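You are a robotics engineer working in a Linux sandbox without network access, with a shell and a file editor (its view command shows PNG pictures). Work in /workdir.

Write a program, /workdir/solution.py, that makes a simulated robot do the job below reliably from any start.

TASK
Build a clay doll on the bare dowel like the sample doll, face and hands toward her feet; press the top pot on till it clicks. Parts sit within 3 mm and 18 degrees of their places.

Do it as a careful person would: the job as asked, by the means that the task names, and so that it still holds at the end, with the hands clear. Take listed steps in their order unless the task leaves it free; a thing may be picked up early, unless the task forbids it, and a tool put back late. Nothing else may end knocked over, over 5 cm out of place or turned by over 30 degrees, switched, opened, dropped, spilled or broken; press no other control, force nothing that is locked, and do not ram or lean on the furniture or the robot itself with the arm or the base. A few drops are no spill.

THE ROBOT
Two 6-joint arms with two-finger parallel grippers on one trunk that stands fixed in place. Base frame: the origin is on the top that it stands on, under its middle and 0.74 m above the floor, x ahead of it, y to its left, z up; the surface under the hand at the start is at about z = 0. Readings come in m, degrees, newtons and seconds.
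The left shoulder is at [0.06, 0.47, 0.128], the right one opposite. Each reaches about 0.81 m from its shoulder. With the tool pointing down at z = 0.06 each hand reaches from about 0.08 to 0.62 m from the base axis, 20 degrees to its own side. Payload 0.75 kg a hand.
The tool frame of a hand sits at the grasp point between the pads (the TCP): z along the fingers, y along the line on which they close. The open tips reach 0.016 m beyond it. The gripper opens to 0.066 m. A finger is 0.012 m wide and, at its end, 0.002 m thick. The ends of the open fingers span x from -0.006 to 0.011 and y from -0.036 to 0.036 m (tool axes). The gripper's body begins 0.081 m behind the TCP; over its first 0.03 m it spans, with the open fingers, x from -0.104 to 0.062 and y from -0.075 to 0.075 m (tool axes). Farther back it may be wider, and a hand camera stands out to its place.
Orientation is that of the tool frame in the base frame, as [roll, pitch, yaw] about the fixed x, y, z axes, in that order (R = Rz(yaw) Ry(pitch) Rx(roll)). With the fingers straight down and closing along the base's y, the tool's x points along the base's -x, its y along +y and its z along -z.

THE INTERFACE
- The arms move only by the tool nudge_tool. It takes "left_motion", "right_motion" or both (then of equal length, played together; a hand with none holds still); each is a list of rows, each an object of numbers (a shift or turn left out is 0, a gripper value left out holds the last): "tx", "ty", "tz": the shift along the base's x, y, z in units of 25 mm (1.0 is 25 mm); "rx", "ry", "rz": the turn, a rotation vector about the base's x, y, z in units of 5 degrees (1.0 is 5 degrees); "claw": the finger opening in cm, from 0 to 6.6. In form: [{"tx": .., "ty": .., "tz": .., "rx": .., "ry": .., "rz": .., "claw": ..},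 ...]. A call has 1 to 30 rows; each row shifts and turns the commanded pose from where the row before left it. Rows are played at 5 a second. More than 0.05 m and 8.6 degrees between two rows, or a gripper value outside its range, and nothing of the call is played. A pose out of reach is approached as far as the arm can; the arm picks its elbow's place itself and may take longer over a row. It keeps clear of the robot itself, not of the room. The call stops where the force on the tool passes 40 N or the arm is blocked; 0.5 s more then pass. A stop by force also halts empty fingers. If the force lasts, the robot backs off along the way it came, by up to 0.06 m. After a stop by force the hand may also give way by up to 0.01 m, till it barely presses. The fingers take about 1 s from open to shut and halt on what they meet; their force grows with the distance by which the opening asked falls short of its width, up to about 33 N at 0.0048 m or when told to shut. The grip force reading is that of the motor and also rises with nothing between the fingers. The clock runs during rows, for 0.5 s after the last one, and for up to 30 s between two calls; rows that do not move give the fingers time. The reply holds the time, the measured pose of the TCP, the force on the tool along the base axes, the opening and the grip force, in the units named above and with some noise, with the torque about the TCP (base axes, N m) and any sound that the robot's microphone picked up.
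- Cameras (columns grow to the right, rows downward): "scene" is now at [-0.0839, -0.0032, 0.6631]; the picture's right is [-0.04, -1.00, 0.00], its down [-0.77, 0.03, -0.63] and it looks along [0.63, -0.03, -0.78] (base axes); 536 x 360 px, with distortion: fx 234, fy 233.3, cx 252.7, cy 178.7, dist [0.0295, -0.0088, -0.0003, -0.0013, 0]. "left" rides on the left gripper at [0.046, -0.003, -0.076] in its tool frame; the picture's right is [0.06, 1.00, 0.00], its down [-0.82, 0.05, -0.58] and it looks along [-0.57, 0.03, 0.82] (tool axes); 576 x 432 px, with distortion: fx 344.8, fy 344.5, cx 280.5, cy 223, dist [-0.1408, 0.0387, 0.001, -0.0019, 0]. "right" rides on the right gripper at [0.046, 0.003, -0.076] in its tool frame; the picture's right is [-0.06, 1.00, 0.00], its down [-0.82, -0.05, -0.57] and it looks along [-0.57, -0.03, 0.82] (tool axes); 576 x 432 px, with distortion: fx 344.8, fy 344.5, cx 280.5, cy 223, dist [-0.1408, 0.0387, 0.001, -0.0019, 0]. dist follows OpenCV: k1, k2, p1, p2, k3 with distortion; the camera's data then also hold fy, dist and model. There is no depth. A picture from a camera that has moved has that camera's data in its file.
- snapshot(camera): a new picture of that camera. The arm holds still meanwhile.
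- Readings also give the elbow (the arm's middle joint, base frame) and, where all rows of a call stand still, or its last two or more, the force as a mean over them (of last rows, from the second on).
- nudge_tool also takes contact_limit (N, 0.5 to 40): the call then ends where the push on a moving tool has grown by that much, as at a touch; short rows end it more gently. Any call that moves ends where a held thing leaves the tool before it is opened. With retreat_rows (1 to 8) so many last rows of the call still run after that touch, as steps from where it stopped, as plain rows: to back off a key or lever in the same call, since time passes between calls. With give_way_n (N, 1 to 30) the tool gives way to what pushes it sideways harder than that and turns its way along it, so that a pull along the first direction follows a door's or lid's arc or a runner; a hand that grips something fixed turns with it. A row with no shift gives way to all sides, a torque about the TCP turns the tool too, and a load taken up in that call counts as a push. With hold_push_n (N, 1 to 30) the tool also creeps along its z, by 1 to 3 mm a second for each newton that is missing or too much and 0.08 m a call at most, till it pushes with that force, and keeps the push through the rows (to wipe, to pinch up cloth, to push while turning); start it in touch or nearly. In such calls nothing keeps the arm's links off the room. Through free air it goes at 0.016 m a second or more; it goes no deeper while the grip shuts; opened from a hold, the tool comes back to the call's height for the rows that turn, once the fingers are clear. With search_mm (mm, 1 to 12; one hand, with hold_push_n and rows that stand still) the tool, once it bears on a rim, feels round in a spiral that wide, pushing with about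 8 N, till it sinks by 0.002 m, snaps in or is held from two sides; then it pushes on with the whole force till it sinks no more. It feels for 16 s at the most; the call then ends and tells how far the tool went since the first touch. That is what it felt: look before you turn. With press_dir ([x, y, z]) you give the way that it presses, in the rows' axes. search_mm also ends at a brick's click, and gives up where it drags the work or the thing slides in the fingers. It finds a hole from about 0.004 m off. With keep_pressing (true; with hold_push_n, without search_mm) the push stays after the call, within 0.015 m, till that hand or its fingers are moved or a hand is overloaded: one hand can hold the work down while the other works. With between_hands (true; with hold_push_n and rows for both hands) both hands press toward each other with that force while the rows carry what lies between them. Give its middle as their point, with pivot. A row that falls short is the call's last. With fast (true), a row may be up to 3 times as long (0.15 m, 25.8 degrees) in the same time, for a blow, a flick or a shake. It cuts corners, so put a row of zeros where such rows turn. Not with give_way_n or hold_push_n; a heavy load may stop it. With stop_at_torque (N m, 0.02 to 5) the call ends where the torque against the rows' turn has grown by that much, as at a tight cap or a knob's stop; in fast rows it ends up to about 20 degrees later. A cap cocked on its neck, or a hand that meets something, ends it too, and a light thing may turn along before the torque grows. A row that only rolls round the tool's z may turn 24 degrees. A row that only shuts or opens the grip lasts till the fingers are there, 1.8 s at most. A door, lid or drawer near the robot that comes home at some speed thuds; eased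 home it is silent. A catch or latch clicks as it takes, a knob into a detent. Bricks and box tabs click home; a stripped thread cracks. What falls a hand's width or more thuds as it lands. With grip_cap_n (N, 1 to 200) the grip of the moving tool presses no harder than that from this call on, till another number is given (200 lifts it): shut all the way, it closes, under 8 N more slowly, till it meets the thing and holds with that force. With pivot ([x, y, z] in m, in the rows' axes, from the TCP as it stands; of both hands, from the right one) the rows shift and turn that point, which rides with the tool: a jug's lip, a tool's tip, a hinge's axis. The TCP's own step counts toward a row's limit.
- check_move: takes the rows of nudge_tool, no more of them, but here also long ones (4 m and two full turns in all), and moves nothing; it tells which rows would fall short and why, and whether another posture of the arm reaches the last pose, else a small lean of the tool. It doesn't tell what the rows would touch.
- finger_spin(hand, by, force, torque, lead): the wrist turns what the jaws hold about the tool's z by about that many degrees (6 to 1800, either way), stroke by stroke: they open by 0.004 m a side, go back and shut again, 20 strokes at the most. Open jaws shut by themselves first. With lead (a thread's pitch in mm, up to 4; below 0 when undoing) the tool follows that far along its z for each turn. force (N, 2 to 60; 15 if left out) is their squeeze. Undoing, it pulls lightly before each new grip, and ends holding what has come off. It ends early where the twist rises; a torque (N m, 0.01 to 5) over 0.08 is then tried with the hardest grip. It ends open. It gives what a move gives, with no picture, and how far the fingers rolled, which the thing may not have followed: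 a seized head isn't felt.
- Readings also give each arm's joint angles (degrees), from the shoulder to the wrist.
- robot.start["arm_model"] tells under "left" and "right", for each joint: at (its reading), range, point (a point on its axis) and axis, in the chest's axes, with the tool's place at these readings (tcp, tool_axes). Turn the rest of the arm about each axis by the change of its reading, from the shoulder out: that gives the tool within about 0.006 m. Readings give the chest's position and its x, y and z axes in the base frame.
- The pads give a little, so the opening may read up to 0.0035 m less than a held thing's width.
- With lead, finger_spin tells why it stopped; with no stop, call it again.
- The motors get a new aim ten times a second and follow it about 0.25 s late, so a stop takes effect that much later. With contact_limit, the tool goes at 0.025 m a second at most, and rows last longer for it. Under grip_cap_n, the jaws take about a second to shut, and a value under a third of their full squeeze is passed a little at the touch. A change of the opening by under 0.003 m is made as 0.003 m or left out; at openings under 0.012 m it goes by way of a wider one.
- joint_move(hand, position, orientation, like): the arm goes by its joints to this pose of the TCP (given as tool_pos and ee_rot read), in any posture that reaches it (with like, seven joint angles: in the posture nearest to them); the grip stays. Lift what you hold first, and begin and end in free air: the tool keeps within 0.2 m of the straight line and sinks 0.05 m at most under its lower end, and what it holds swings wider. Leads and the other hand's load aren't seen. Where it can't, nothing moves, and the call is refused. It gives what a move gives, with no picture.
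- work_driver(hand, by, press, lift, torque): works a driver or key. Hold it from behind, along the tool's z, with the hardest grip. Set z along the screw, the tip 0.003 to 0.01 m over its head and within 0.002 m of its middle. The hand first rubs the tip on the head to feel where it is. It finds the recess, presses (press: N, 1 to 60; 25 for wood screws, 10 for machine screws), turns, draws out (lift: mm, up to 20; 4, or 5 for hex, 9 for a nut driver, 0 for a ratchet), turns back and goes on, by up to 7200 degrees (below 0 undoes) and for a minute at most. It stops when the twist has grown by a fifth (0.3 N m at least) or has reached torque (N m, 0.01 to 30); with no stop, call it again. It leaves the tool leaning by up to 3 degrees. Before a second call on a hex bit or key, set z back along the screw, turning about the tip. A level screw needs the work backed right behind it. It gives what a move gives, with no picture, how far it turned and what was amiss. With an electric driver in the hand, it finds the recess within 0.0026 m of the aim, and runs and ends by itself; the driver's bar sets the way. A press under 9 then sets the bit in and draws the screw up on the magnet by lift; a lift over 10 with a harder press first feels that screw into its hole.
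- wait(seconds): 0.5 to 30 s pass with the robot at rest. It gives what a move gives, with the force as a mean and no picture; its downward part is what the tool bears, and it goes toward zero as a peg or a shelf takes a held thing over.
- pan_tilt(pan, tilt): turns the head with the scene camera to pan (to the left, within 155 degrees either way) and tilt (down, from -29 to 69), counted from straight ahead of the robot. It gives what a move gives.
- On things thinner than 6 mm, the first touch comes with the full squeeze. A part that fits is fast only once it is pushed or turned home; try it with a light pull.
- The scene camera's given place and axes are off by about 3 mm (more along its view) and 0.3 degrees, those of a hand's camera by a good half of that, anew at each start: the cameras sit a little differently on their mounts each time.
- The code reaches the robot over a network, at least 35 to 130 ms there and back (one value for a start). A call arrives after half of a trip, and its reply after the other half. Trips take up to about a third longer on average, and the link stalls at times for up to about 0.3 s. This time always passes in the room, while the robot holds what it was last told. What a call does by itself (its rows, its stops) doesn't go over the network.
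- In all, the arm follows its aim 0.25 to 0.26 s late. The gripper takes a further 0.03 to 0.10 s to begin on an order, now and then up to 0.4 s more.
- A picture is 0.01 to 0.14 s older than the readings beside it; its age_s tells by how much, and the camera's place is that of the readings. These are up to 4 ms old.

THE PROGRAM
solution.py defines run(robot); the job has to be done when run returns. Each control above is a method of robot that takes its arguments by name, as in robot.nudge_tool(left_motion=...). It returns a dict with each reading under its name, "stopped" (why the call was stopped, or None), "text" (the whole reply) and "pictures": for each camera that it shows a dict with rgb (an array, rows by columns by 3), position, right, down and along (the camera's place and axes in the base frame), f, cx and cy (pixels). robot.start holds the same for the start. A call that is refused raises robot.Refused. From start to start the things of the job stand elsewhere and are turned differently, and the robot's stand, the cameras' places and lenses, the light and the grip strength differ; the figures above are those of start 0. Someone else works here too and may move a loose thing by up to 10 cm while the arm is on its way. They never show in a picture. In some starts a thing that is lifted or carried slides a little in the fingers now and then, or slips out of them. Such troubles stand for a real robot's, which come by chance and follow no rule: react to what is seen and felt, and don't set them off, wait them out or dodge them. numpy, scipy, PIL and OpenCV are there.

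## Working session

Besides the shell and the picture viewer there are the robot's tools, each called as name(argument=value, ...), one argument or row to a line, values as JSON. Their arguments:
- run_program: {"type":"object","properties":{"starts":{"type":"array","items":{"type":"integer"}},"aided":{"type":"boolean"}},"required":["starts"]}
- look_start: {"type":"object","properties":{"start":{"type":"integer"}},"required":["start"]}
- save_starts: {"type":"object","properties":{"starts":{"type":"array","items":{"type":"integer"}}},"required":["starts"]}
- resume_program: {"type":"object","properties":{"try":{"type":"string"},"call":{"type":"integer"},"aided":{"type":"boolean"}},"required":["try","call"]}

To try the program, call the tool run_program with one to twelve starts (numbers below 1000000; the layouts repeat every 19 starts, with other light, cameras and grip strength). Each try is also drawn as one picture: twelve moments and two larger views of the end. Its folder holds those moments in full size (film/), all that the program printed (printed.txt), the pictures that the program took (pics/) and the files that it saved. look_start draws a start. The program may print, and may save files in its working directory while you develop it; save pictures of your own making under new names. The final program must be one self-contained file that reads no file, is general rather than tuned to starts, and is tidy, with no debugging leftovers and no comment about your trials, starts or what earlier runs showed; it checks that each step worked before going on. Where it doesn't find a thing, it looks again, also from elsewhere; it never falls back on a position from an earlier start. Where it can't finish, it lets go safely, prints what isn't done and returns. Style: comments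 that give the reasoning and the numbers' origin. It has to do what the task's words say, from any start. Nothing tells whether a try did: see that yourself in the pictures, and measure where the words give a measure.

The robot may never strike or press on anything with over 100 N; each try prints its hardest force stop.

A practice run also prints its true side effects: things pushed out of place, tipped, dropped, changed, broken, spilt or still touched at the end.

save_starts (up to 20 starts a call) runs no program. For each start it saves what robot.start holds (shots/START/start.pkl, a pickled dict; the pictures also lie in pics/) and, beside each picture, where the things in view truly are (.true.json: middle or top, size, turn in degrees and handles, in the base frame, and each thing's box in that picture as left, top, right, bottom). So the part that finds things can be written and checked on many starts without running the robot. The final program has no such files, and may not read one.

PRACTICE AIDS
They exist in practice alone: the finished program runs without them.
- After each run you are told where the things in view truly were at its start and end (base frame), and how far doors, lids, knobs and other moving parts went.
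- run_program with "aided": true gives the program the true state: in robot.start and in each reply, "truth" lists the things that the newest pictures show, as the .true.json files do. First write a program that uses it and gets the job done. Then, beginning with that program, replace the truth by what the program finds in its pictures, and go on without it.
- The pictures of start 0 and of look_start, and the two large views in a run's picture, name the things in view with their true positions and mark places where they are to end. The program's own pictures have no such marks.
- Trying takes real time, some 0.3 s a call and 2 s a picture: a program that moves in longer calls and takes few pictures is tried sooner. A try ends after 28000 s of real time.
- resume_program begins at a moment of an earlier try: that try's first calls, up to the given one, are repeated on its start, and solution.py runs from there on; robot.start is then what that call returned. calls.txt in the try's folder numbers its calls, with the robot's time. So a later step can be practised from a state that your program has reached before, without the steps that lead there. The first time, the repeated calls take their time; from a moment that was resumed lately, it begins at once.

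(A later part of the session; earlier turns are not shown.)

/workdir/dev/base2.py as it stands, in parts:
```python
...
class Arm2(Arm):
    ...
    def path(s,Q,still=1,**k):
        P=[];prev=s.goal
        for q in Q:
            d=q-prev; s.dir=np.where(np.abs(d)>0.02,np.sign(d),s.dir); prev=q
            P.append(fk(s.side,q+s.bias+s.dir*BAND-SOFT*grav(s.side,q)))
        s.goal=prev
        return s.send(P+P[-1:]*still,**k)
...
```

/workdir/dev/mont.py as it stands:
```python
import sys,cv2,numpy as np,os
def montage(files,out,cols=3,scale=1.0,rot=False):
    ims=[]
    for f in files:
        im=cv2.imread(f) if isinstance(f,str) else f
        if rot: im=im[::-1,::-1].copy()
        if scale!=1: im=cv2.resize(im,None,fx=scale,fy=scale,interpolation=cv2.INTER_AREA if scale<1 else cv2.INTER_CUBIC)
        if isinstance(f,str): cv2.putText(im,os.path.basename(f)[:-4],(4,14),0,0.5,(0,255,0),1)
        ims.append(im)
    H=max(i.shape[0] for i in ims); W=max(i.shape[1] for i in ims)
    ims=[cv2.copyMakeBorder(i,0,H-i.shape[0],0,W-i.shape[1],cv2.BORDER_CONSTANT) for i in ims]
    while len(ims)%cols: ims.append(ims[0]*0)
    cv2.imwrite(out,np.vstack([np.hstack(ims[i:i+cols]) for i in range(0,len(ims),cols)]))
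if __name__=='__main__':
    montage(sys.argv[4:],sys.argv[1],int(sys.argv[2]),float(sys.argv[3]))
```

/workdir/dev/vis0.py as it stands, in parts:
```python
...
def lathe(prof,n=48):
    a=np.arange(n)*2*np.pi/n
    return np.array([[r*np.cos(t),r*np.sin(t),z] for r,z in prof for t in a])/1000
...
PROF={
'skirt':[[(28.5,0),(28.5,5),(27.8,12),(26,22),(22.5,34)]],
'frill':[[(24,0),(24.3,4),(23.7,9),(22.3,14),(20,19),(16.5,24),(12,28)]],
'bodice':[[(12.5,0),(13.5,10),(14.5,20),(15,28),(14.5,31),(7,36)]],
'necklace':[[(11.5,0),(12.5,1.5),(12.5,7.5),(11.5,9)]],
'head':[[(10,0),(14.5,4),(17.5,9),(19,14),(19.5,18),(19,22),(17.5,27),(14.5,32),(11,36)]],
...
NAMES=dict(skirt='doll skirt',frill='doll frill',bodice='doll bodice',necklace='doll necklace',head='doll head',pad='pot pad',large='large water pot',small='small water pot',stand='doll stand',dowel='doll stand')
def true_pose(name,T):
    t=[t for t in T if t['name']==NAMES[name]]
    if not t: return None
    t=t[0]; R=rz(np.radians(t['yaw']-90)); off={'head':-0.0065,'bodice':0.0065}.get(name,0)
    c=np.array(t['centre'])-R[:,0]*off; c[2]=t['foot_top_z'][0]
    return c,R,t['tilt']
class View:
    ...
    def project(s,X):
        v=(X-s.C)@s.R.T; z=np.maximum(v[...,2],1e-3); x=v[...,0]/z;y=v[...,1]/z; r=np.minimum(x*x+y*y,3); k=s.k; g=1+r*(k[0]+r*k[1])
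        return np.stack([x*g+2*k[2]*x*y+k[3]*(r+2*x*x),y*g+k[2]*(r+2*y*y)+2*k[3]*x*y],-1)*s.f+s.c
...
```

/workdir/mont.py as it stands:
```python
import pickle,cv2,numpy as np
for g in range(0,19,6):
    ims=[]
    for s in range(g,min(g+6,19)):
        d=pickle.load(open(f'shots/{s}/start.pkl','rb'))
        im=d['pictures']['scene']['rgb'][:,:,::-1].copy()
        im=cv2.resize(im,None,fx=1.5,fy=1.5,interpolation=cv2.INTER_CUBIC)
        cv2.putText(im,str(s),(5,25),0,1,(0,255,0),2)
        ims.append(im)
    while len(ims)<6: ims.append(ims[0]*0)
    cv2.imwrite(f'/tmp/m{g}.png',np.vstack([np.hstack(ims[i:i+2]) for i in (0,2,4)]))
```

```bash
cd /workdir; cat > dev/colstat.py <<'E'
exec(open('/workdir/dev/vis0.py').read())
import json,glob,os
S=sorted(int(s) for s in os.listdir('shots'))
names=['skirt','frill','bodice','necklace','head','pad','large','small']
D={n:[] for n in names+['wood','board','stand']}; crops=[]
for s in S:
    st=pickle.load(open(f'shots/{s}/start.pkl','rb')); T=json.load(open(f'shots/{s}/pics/000_scene.true.json'))
    T=T if isinstance(T,list) else T['things']
    v=View(st['pictures']['scene'])
    b=[t for t in T if 'board' in t['name']][0]['centre']
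    g=np.array([[b[0]+x,b[1]+y,.009] for x in np.linspace(-.08,.08,20) for y in np.linspace(-.28,.28,60)])
    u=v.project(g).round().astype(int); grey=np.median(v.rgb[u[:,1],u[:,0]],0)
    g[:,0]-=.19; u=v.project(g).round().astype(int).clip(0,[535,359]); wood=np.median(v.rgb[u[:,1],u[:,0]],0)
    print(s,grey,grey/grey.mean(),wood/grey)
    im=v.rgb/grey*100; row=[]
    for n in names:
        P=true_pose(n,T)
        if P is None: row.append(np.zeros((24,24,3))); continue
        t=[t for t in T if t['name']==NAMES[n]][0]
        c=P[0].copy(); c[2]=t['centre'][2]; u=v.project(c).round().astype(int)
        row.append(im[u[1]-12:u[1]+12,u[0]-12:u[0]+12])
    crops.append(np.vstack(row))
im=np.hstack(crops[:20]).clip(0,255).astype('u1'); im2=np.hstack(crops[19:39]).clip(0,255).astype('u1')
cv2.imwrite('/tmp/a.png',cv2.resize(np.vstack([im,im2])[:,:,::-1],None,fx=3.5,fy=3.5,interpolation=cv2.INTER_NEAREST))
E
python3 dev/colstat.py
```

```text
0 [143. 127. 115.] [1.11 0.99 0.9 ] [1.14 1.02 0.86]
1 [117. 106.  95.] [1.1 1.  0.9] [1.2  1.08 0.94]
2 [105.  97.  88.] [1.09 1.   0.91] [1.17 1.05 0.88]
3 [95.  89.5 81. ] [1.07 1.01 0.92] [1.2  1.06 0.9 ]
4 [99. 94. 93.] [1.04 0.99 0.98] [1.24 1.11 0.92]
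5 [124. 105.  93.] [1.16 0.98 0.87] [1.22 1.11 0.94]
6 [105.  92.  80.] [1.14 1.   0.87] [1.24 1.12 0.95]
7 [116.  96.  80.] [1.19 0.99 0.82] [1.23 1.15 1.  ]
8 [98.  90.  80.5] [1.09 1.01 0.9 ] [1.23 1.11 0.94]
9 [140. 122. 109.] [1.13 0.99 0.88] [1.16 1.06 0.9 ]
10 [145. 123. 107.] [1.16 0.98 0.86] [1.21 1.14 1.  ]
11 [160.  141.5 131. ] [1.11 0.98 0.91] [1.18 1.09 0.96]Traceback (most recent call last):
  File "/workdir/dev/colstat.py", line 10, in <module>
    b=[t for t in T if 'board' in t['name']][0]['centre']
      ~~~~~~~~~~~~~~~~~~~~~~~~~~~~~~~~~~~~~~^^^
IndexError: list index out of range
```

View /tmp/a.png

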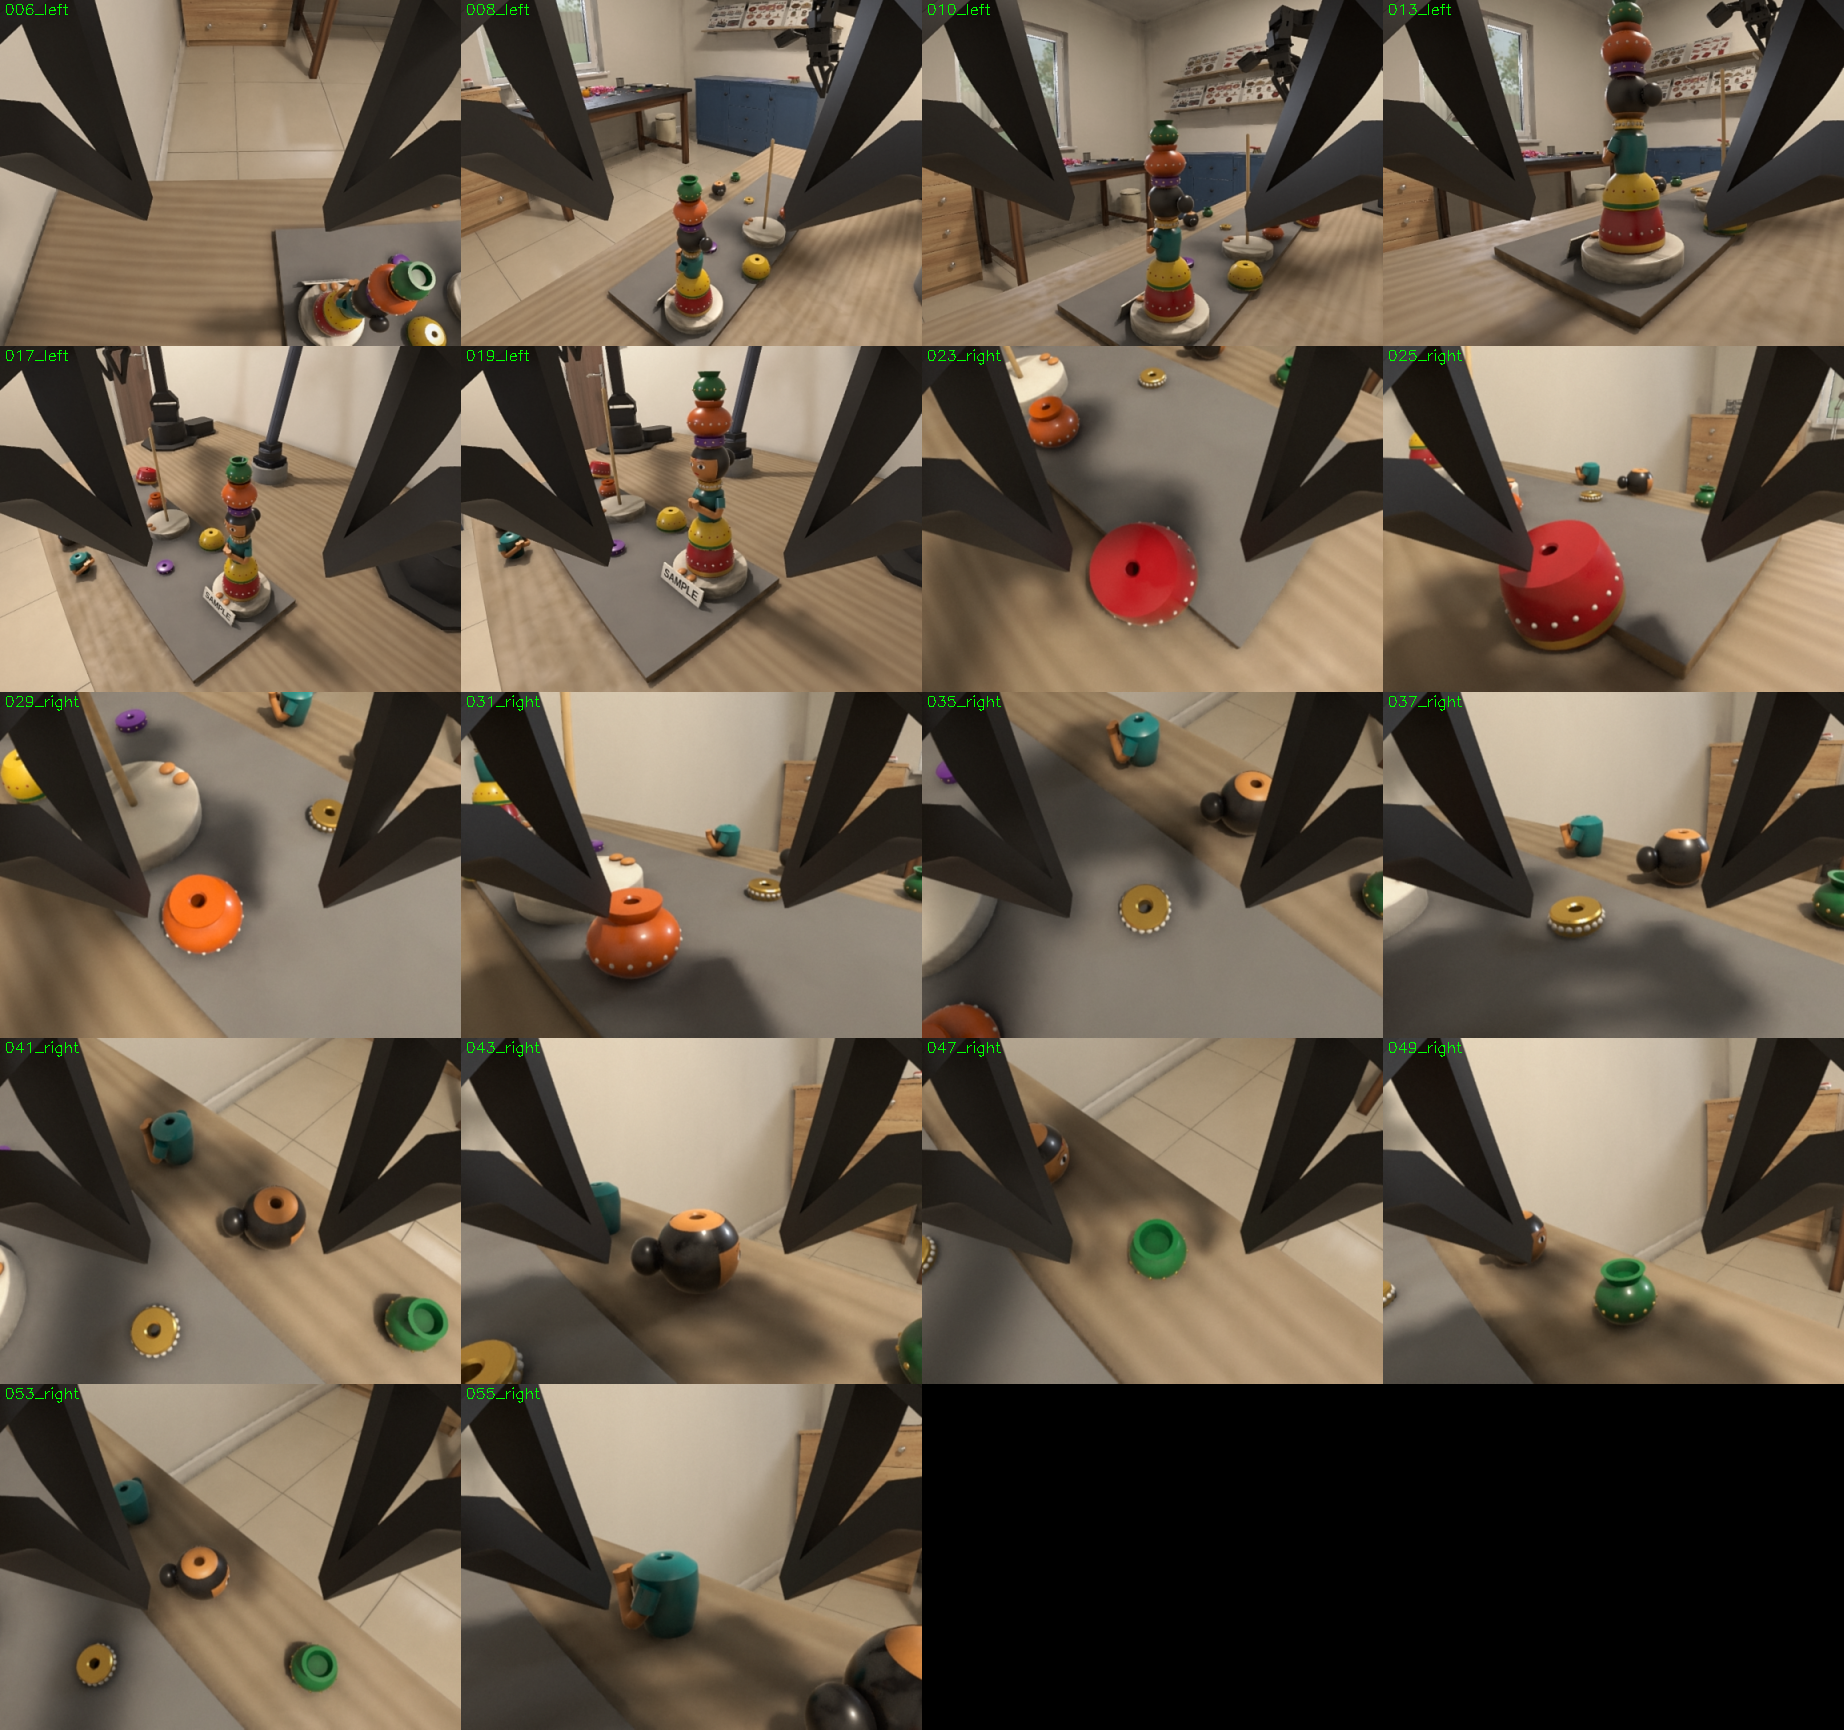

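```bash
cd /workdir; sed -i "s/b=\[t for t in T if 'board' in t\['name'\]\]\[0\]\['centre'\]/b=np.add([t for t in T if 'stand' in t['name']][0]['centre'],[.04,0,0])/" dev/colstat.py; rm /tmp/a.png; python3 dev/colstat.py | awk 'NR>12' | cut -c1-80 | tail -12
```

```text
Traceback (most recent call last):
  File "/workdir/dev/colstat.py", line 10, in <module>
    b=np.add([t for t in T if 'stand' in t['name']][0]['centre'],[.04,0,0])
             ~~~~~~~~~~~~~~~~~~~~~~~~~~~~~~~~~~~~~~^^^
IndexError: list index out of range
```

View /tmp/a.png

```text
The path /tmp/a.png does not exist. Please provide a valid path.
```

```bash
cd /workdir; python3 - <<'E'
import json,glob
for s in (12,31):
  for c in ('scene','right','left'):
    T=json.load(open(f'shots/{s}/pics/000_{c}.true.json')); print(s,c,type(T),[(t['name'],t['centre']) for t in (T if isinstance(T,list) else T['things'])])
E
```

```text
12 scene <class 'dict'> [('doll skirt', [0.372, -0.257, 0.017]), ('doll frill', [0.201, 0.066, 0.023]), ('doll bodice', [0.145, -0.266, 0.027]), ('doll necklace', [0.106, -0.059, 0.005]), ('doll head', [0.306, -0.059, 0.027]), ('pot pad', [0.246, -0.215, 0.014]), ('large water pot', [0.164, -0.16, 0.025]), ('small water pot', [0.131, -0.357, 0.022]), ('sample doll', [0.188, 0.165, 0.122])]
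12 right <class 'dict'> [('doll skirt', [0.372, -0.257, 0.017]), ('doll frill', [0.201, 0.066, 0.023]), ('doll bodice', [0.145, -0.266, 0.027]), ('doll necklace', [0.106, -0.059, 0.005]), ('doll head', [0.306, -0.059, 0.027]), ('pot pad', [0.246, -0.215, 0.014]), ('large water pot', [0.164, -0.16, 0.025]), ('small water pot', [0.131, -0.357, 0.022]), ('sample doll', [0.188, 0.165, 0.122])]
12 left <class 'dict'> [('doll skirt', [0.372, -0.257, 0.017]), ('doll frill', [0.201, 0.066, 0.023]), ('doll bodice', [0.145, -0.266, 0.027]), ('doll necklace', [0.106, -0.059, 0.005]), ('doll head', [0.306, -0.059, 0.027]), ('pot pad', [0.246, -0.215, 0.014]), ('large water pot', [0.164, -0.16, 0.025]), ('small water pot', [0.131, -0.357, 0.022]), ('sample doll', [0.188, 0.165, 0.122])]
31 scene <class 'dict'> [('doll skirt', [0.372, -0.257, 0.017]), ('doll frill', [0.201, 0.066, 0.023]), ('doll bodice', [0.145, -0.266, 0.027]), ('doll necklace', [0.106, -0.059, 0.005]), ('doll head', [0.306, -0.059, 0.027]), ('pot pad', [0.246, -0.215, 0.014]), ('large water pot', [0.164, -0.16, 0.025]), ('small water pot', [0.131, -0.357, 0.022]), ('sample doll', [0.187, 0.165, 0.122])]
31 right <class 'dict'> [('doll skirt', [0.372, -0.257, 0.017]), ('doll frill', [0.201, 0.066, 0.023]), ('doll bodice', [0.145, -0.266, 0.027]), ('doll necklace', [0.106, -0.059, 0.005]), ('doll head', [0.306, -0.059, 0.027]), ('pot pad', [0.246, -0.215, 0.014]), ('large water pot', [0.164, -0.16, 0.025]), ('small water pot', [0.131, -0.357, 0.022]), ('sample doll', [0.187, 0.165, 0.122])]
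31 left <class 'dict'> [('doll skirt', [0.372, -0.257, 0.017]), ('doll frill', [0.201, 0.066, 0.023]), ('doll bodice', [0.145, -0.266, 0.027]), ('doll necklace', [0.106, -0.059, 0.005]), ('doll head', [0.306, -0.059, 0.027]), ('pot pad', [0.246, -0.215, 0.014]), ('large water pot', [0.164, -0.16, 0.025]), ('small water pot', [0.131, -0.357, 0.022]), ('sample doll', [0.187, 0.165, 0.122])]
```

```bash
cd /workdir; sed -i "s/b=np.add(\[t for t in T if 'stand' in t\['name'\]\]\[0\]\['centre'\],\[.04,0,0\])/b=np.add([t for t in T if 'sample' in t['name']][0]['centre'],[.037,-.235,0])/" dev/colstat.py; python3 dev/colstat.py | cut -c1-80 | tail -8
```

```text
31 [93. 85. 80.] [1.08 0.99 0.93] [1.18 1.09 0.95]
32 [126. 117. 112.] [1.06 0.99 0.95] [1.21 1.09 0.94]
33 [112. 112. 108.] [1.01 1.01 0.98] [1.24 1.12 0.95]
34 [101.  91.  80.] [1.11 1.   0.88] [1.27 1.16 0.99]
35 [127. 118. 114.] [1.06 0.99 0.95] [1.18 1.08 0.94]
36 [105.  92.  78.] [1.15 1.   0.85] [1.17 1.05 0.94]
37 [114. 104.  90.] [1.11 1.01 0.88] [1.14 1.02 0.89]
44 [148. 124. 108.] [1.17 0.98 0.85] [1.18 1.08 0.92]
```

View /tmp/a.png

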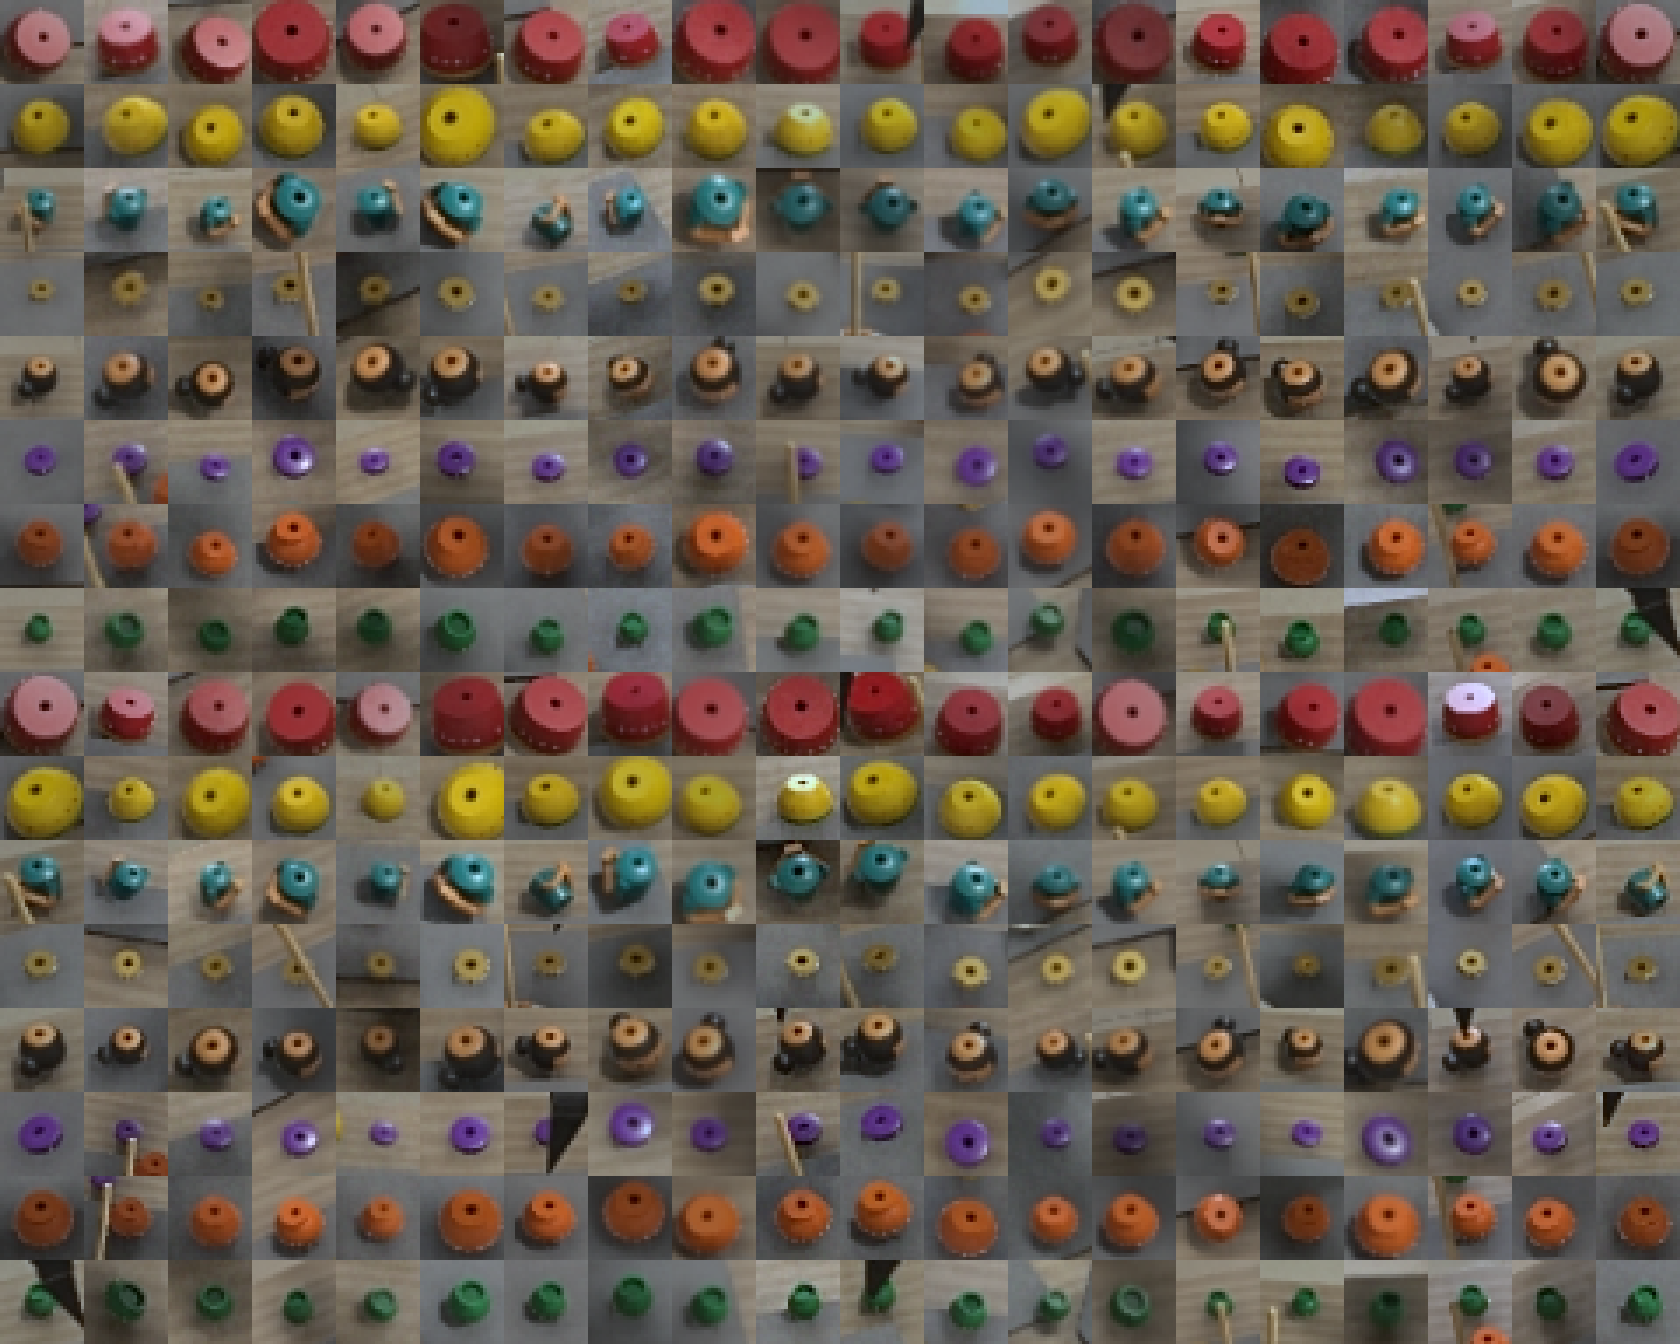

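```bash
cd /workdir; cat > dev/colstat2.py <<'E'
exec(open('/workdir/dev/vis0.py').read())
import json,glob,os
S=sorted(int(s) for s in os.listdir('shots'))
names=['skirt','frill','bodice','necklace','head','pad','large','small','stand']
D={n:[] for n in names+['wood','board','cap']}
def hsv(a): return cv2.cvtColor(a.reshape(1,-1,3).astype('f4'),cv2.COLOR_RGB2HSV)[0]
for s in S:
    st=pickle.load(open(f'shots/{s}/start.pkl','rb')); T=json.load(open(f'shots/{s}/pics/000_scene.true.json'))['things']
    v=View(st['pictures']['scene'])
    b=np.add([t for t in T if 'sample' in t['name']][0]['centre'],[.037,-.235,0])
    g=np.array([[b[0]+x,b[1]+y,.009] for x in np.linspace(-.08,.08,20) for y in np.linspace(-.28,.28,60)])
    u=v.project(g).round().astype(int); grey=np.median(v.rgb[u[:,1],u[:,0]],0); im=v.rgb/grey
    D['board'].append(im[u[:,1],u[:,0]])
    g[:,0]-=.19; u=v.project(g).round().astype(int).clip(0,[535,359]);  D['wood'].append(im[u[:,1],u[:,0]])
    for n in names:
        P=true_pose(n,T)
        if P is None or P[2]>3: continue
        m=np.zeros(im.shape[:2],'u1'); cv2.fillConvexPoly(m,cv2.convexHull(v.project(P[0]+lathe(PROF[n][0])*[.6,.6,1]).round().astype('i4')),1)
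        D[n].append(im[m>0])
for n,a in D.items():
    if not a: continue
    h=hsv(np.vstack(a)); H=h[:,0]; H=np.where(H>330,H-360,H)
    if n=='head':
        for k in (h[:,2]<.6,h[:,2]>.9): print(n,k.mean(),*[np.percentile(x[k],[10,25,50,75,90]) for x in (H,h[:,1],h[:,2])])
    else: print(n,*[np.percentile(x,[10,25,50,75,90]) for x in (H,h[:,1],h[:,2])])
E
python3 dev/colstat2.py
```

```text
skirt [-4.42 -3.24 -2.18  0.6   5.01] [0.5  0.57 0.64 0.74 0.8 ] [0.69 0.9  1.37 1.56 1.66]
frill [46.42 48.01 49.37 50.61 51.52] [0.74 0.79 0.83 0.87 0.92] [1.08 1.32 1.58 1.77 1.89]
bodice [ 51.38 170.21 181.71 184.81 187.44] [0.24 0.38 0.48 0.57 0.64] [0.41 0.59 0.9  1.18 1.44]
necklace [38.8  40.82 42.48 44.58 46.2 ] [0.27 0.38 0.46 0.53 0.72] [0.75 0.94 1.14 1.33 1.59]
head 0.4099343419925778 [21.81 26.14 29.23 32.69 39.07] [0.12 0.2  0.35 0.52 0.64] [0.29 0.33 0.38 0.46 0.53]
head 0.46674279189266343 [27.22 28.44 29.54 30.69 31.86] [0.34 0.4  0.46 0.52 0.58] [1.04 1.25 1.54 1.71 1.84]
pad [259.36 265.95 268.77 272.36 280.13] [0.23 0.37 0.49 0.56 0.61] [0.65 0.88 1.12 1.31 1.48]
large [18.12 19.33 20.33 21.28 22.06] [0.66 0.71 0.76 0.79 0.85] [0.91 1.03 1.27 1.56 1.77]
small [ 89.28 116.47 131.01 137.93 141.85] [0.25 0.35 0.45 0.51 0.56] [0.47 0.54 0.67 0.87 1.04]
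stand [ 41.75  50.57  69.63 112.41 174.52] [0.02 0.03 0.04 0.07 0.12] [1.09 1.31 1.57 1.87 1.98]
wood [31.94 34.05 36.21 38.53 41.37] [0.16 0.19 0.22 0.24 0.26] [0.85 1.06 1.19 1.28 1.37]
board [ 34.67  78.49 198.67 215.85 230.29] [0.02 0.03 0.04 0.07 0.3 ] [0.7  0.87 1.03 1.14 1.35]
```

```bash
cd /workdir; python3 - <<'E'
import pickle,cv2,numpy as np,sys
sys.path.insert(0,'dev')
from mont import montage
for r in ('005_start0','006_start0','007_start0'):
    try: L=pickle.load(open(f'runs/{r}/log.pkl','rb'))
    except Exception as e: print(r,e); continue
    print(r,[(i,e['side'][0],e['tag'],e['d'][e['side']+'_grip_width']) for i,e in enumerate([e for e in L if e['kind']=='snap']) if e['tag']!='cal'])
ims=[]
for s,c in ((1,'right'),(2,'left')):
    im=cv2.imread(f'shots/{s}/pics/000_{c}.png'); ims.append((255*(im/255.)**.5).astype('u1'))
montage(ims,'/tmp/a.png',2,1.5)
E
```

```text
005_start0 [(0, 'l', 'g_side', 0.066), (1, 'l', 'g_side_shut', 0.066), (2, 'l', 'g_front_shut', 0.066), (3, 'l', 'g_front', 0.066), (4, 'l', 'g_back', 0.066)]
006_start0 [(0, 'r', 'at', 0.066), (1, 'l', 'at', 0.066), (2, 'r', 'shut', 0.0), (3, 'l', 'shut', 0.066), (4, 'r', 'lift', 0.0), (5, 'l', 'lift', 0.066), (6, 'r', 'over', 0.0), (7, 'l', 'over', 0.066), (8, 'r', 'down -0.005', 0.0), (9, 'l', 'down -0.005', 0.066), (10, 'r', 'down -0.015', 0.0), (11, 'l', 'down -0.015', 0.066), (12, 'r', 'down -0.04', 0.0), (13, 'l', 'down -0.04', 0.066), (14, 'r', 'down -0.08', 0.0), (15, 'l', 'down -0.08', 0.066), (16, 'r', 'down -0.12', 0.0), (17, 'l', 'down -0.12', 0.066), (18, 'r', 'down -0.16', 0.0), (19, 'l', 'down -0.16', 0.066), (20, 'r', 'down -0.19', 0.0), (21, 'l', 'down -0.19', 0.066), (22, 'r', 'open', 0.0657), (23, 'l', 'open', 0.066)]
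007_start0 [Errno 2] No such file or directory: 'runs/007_start0/log.pkl'
```

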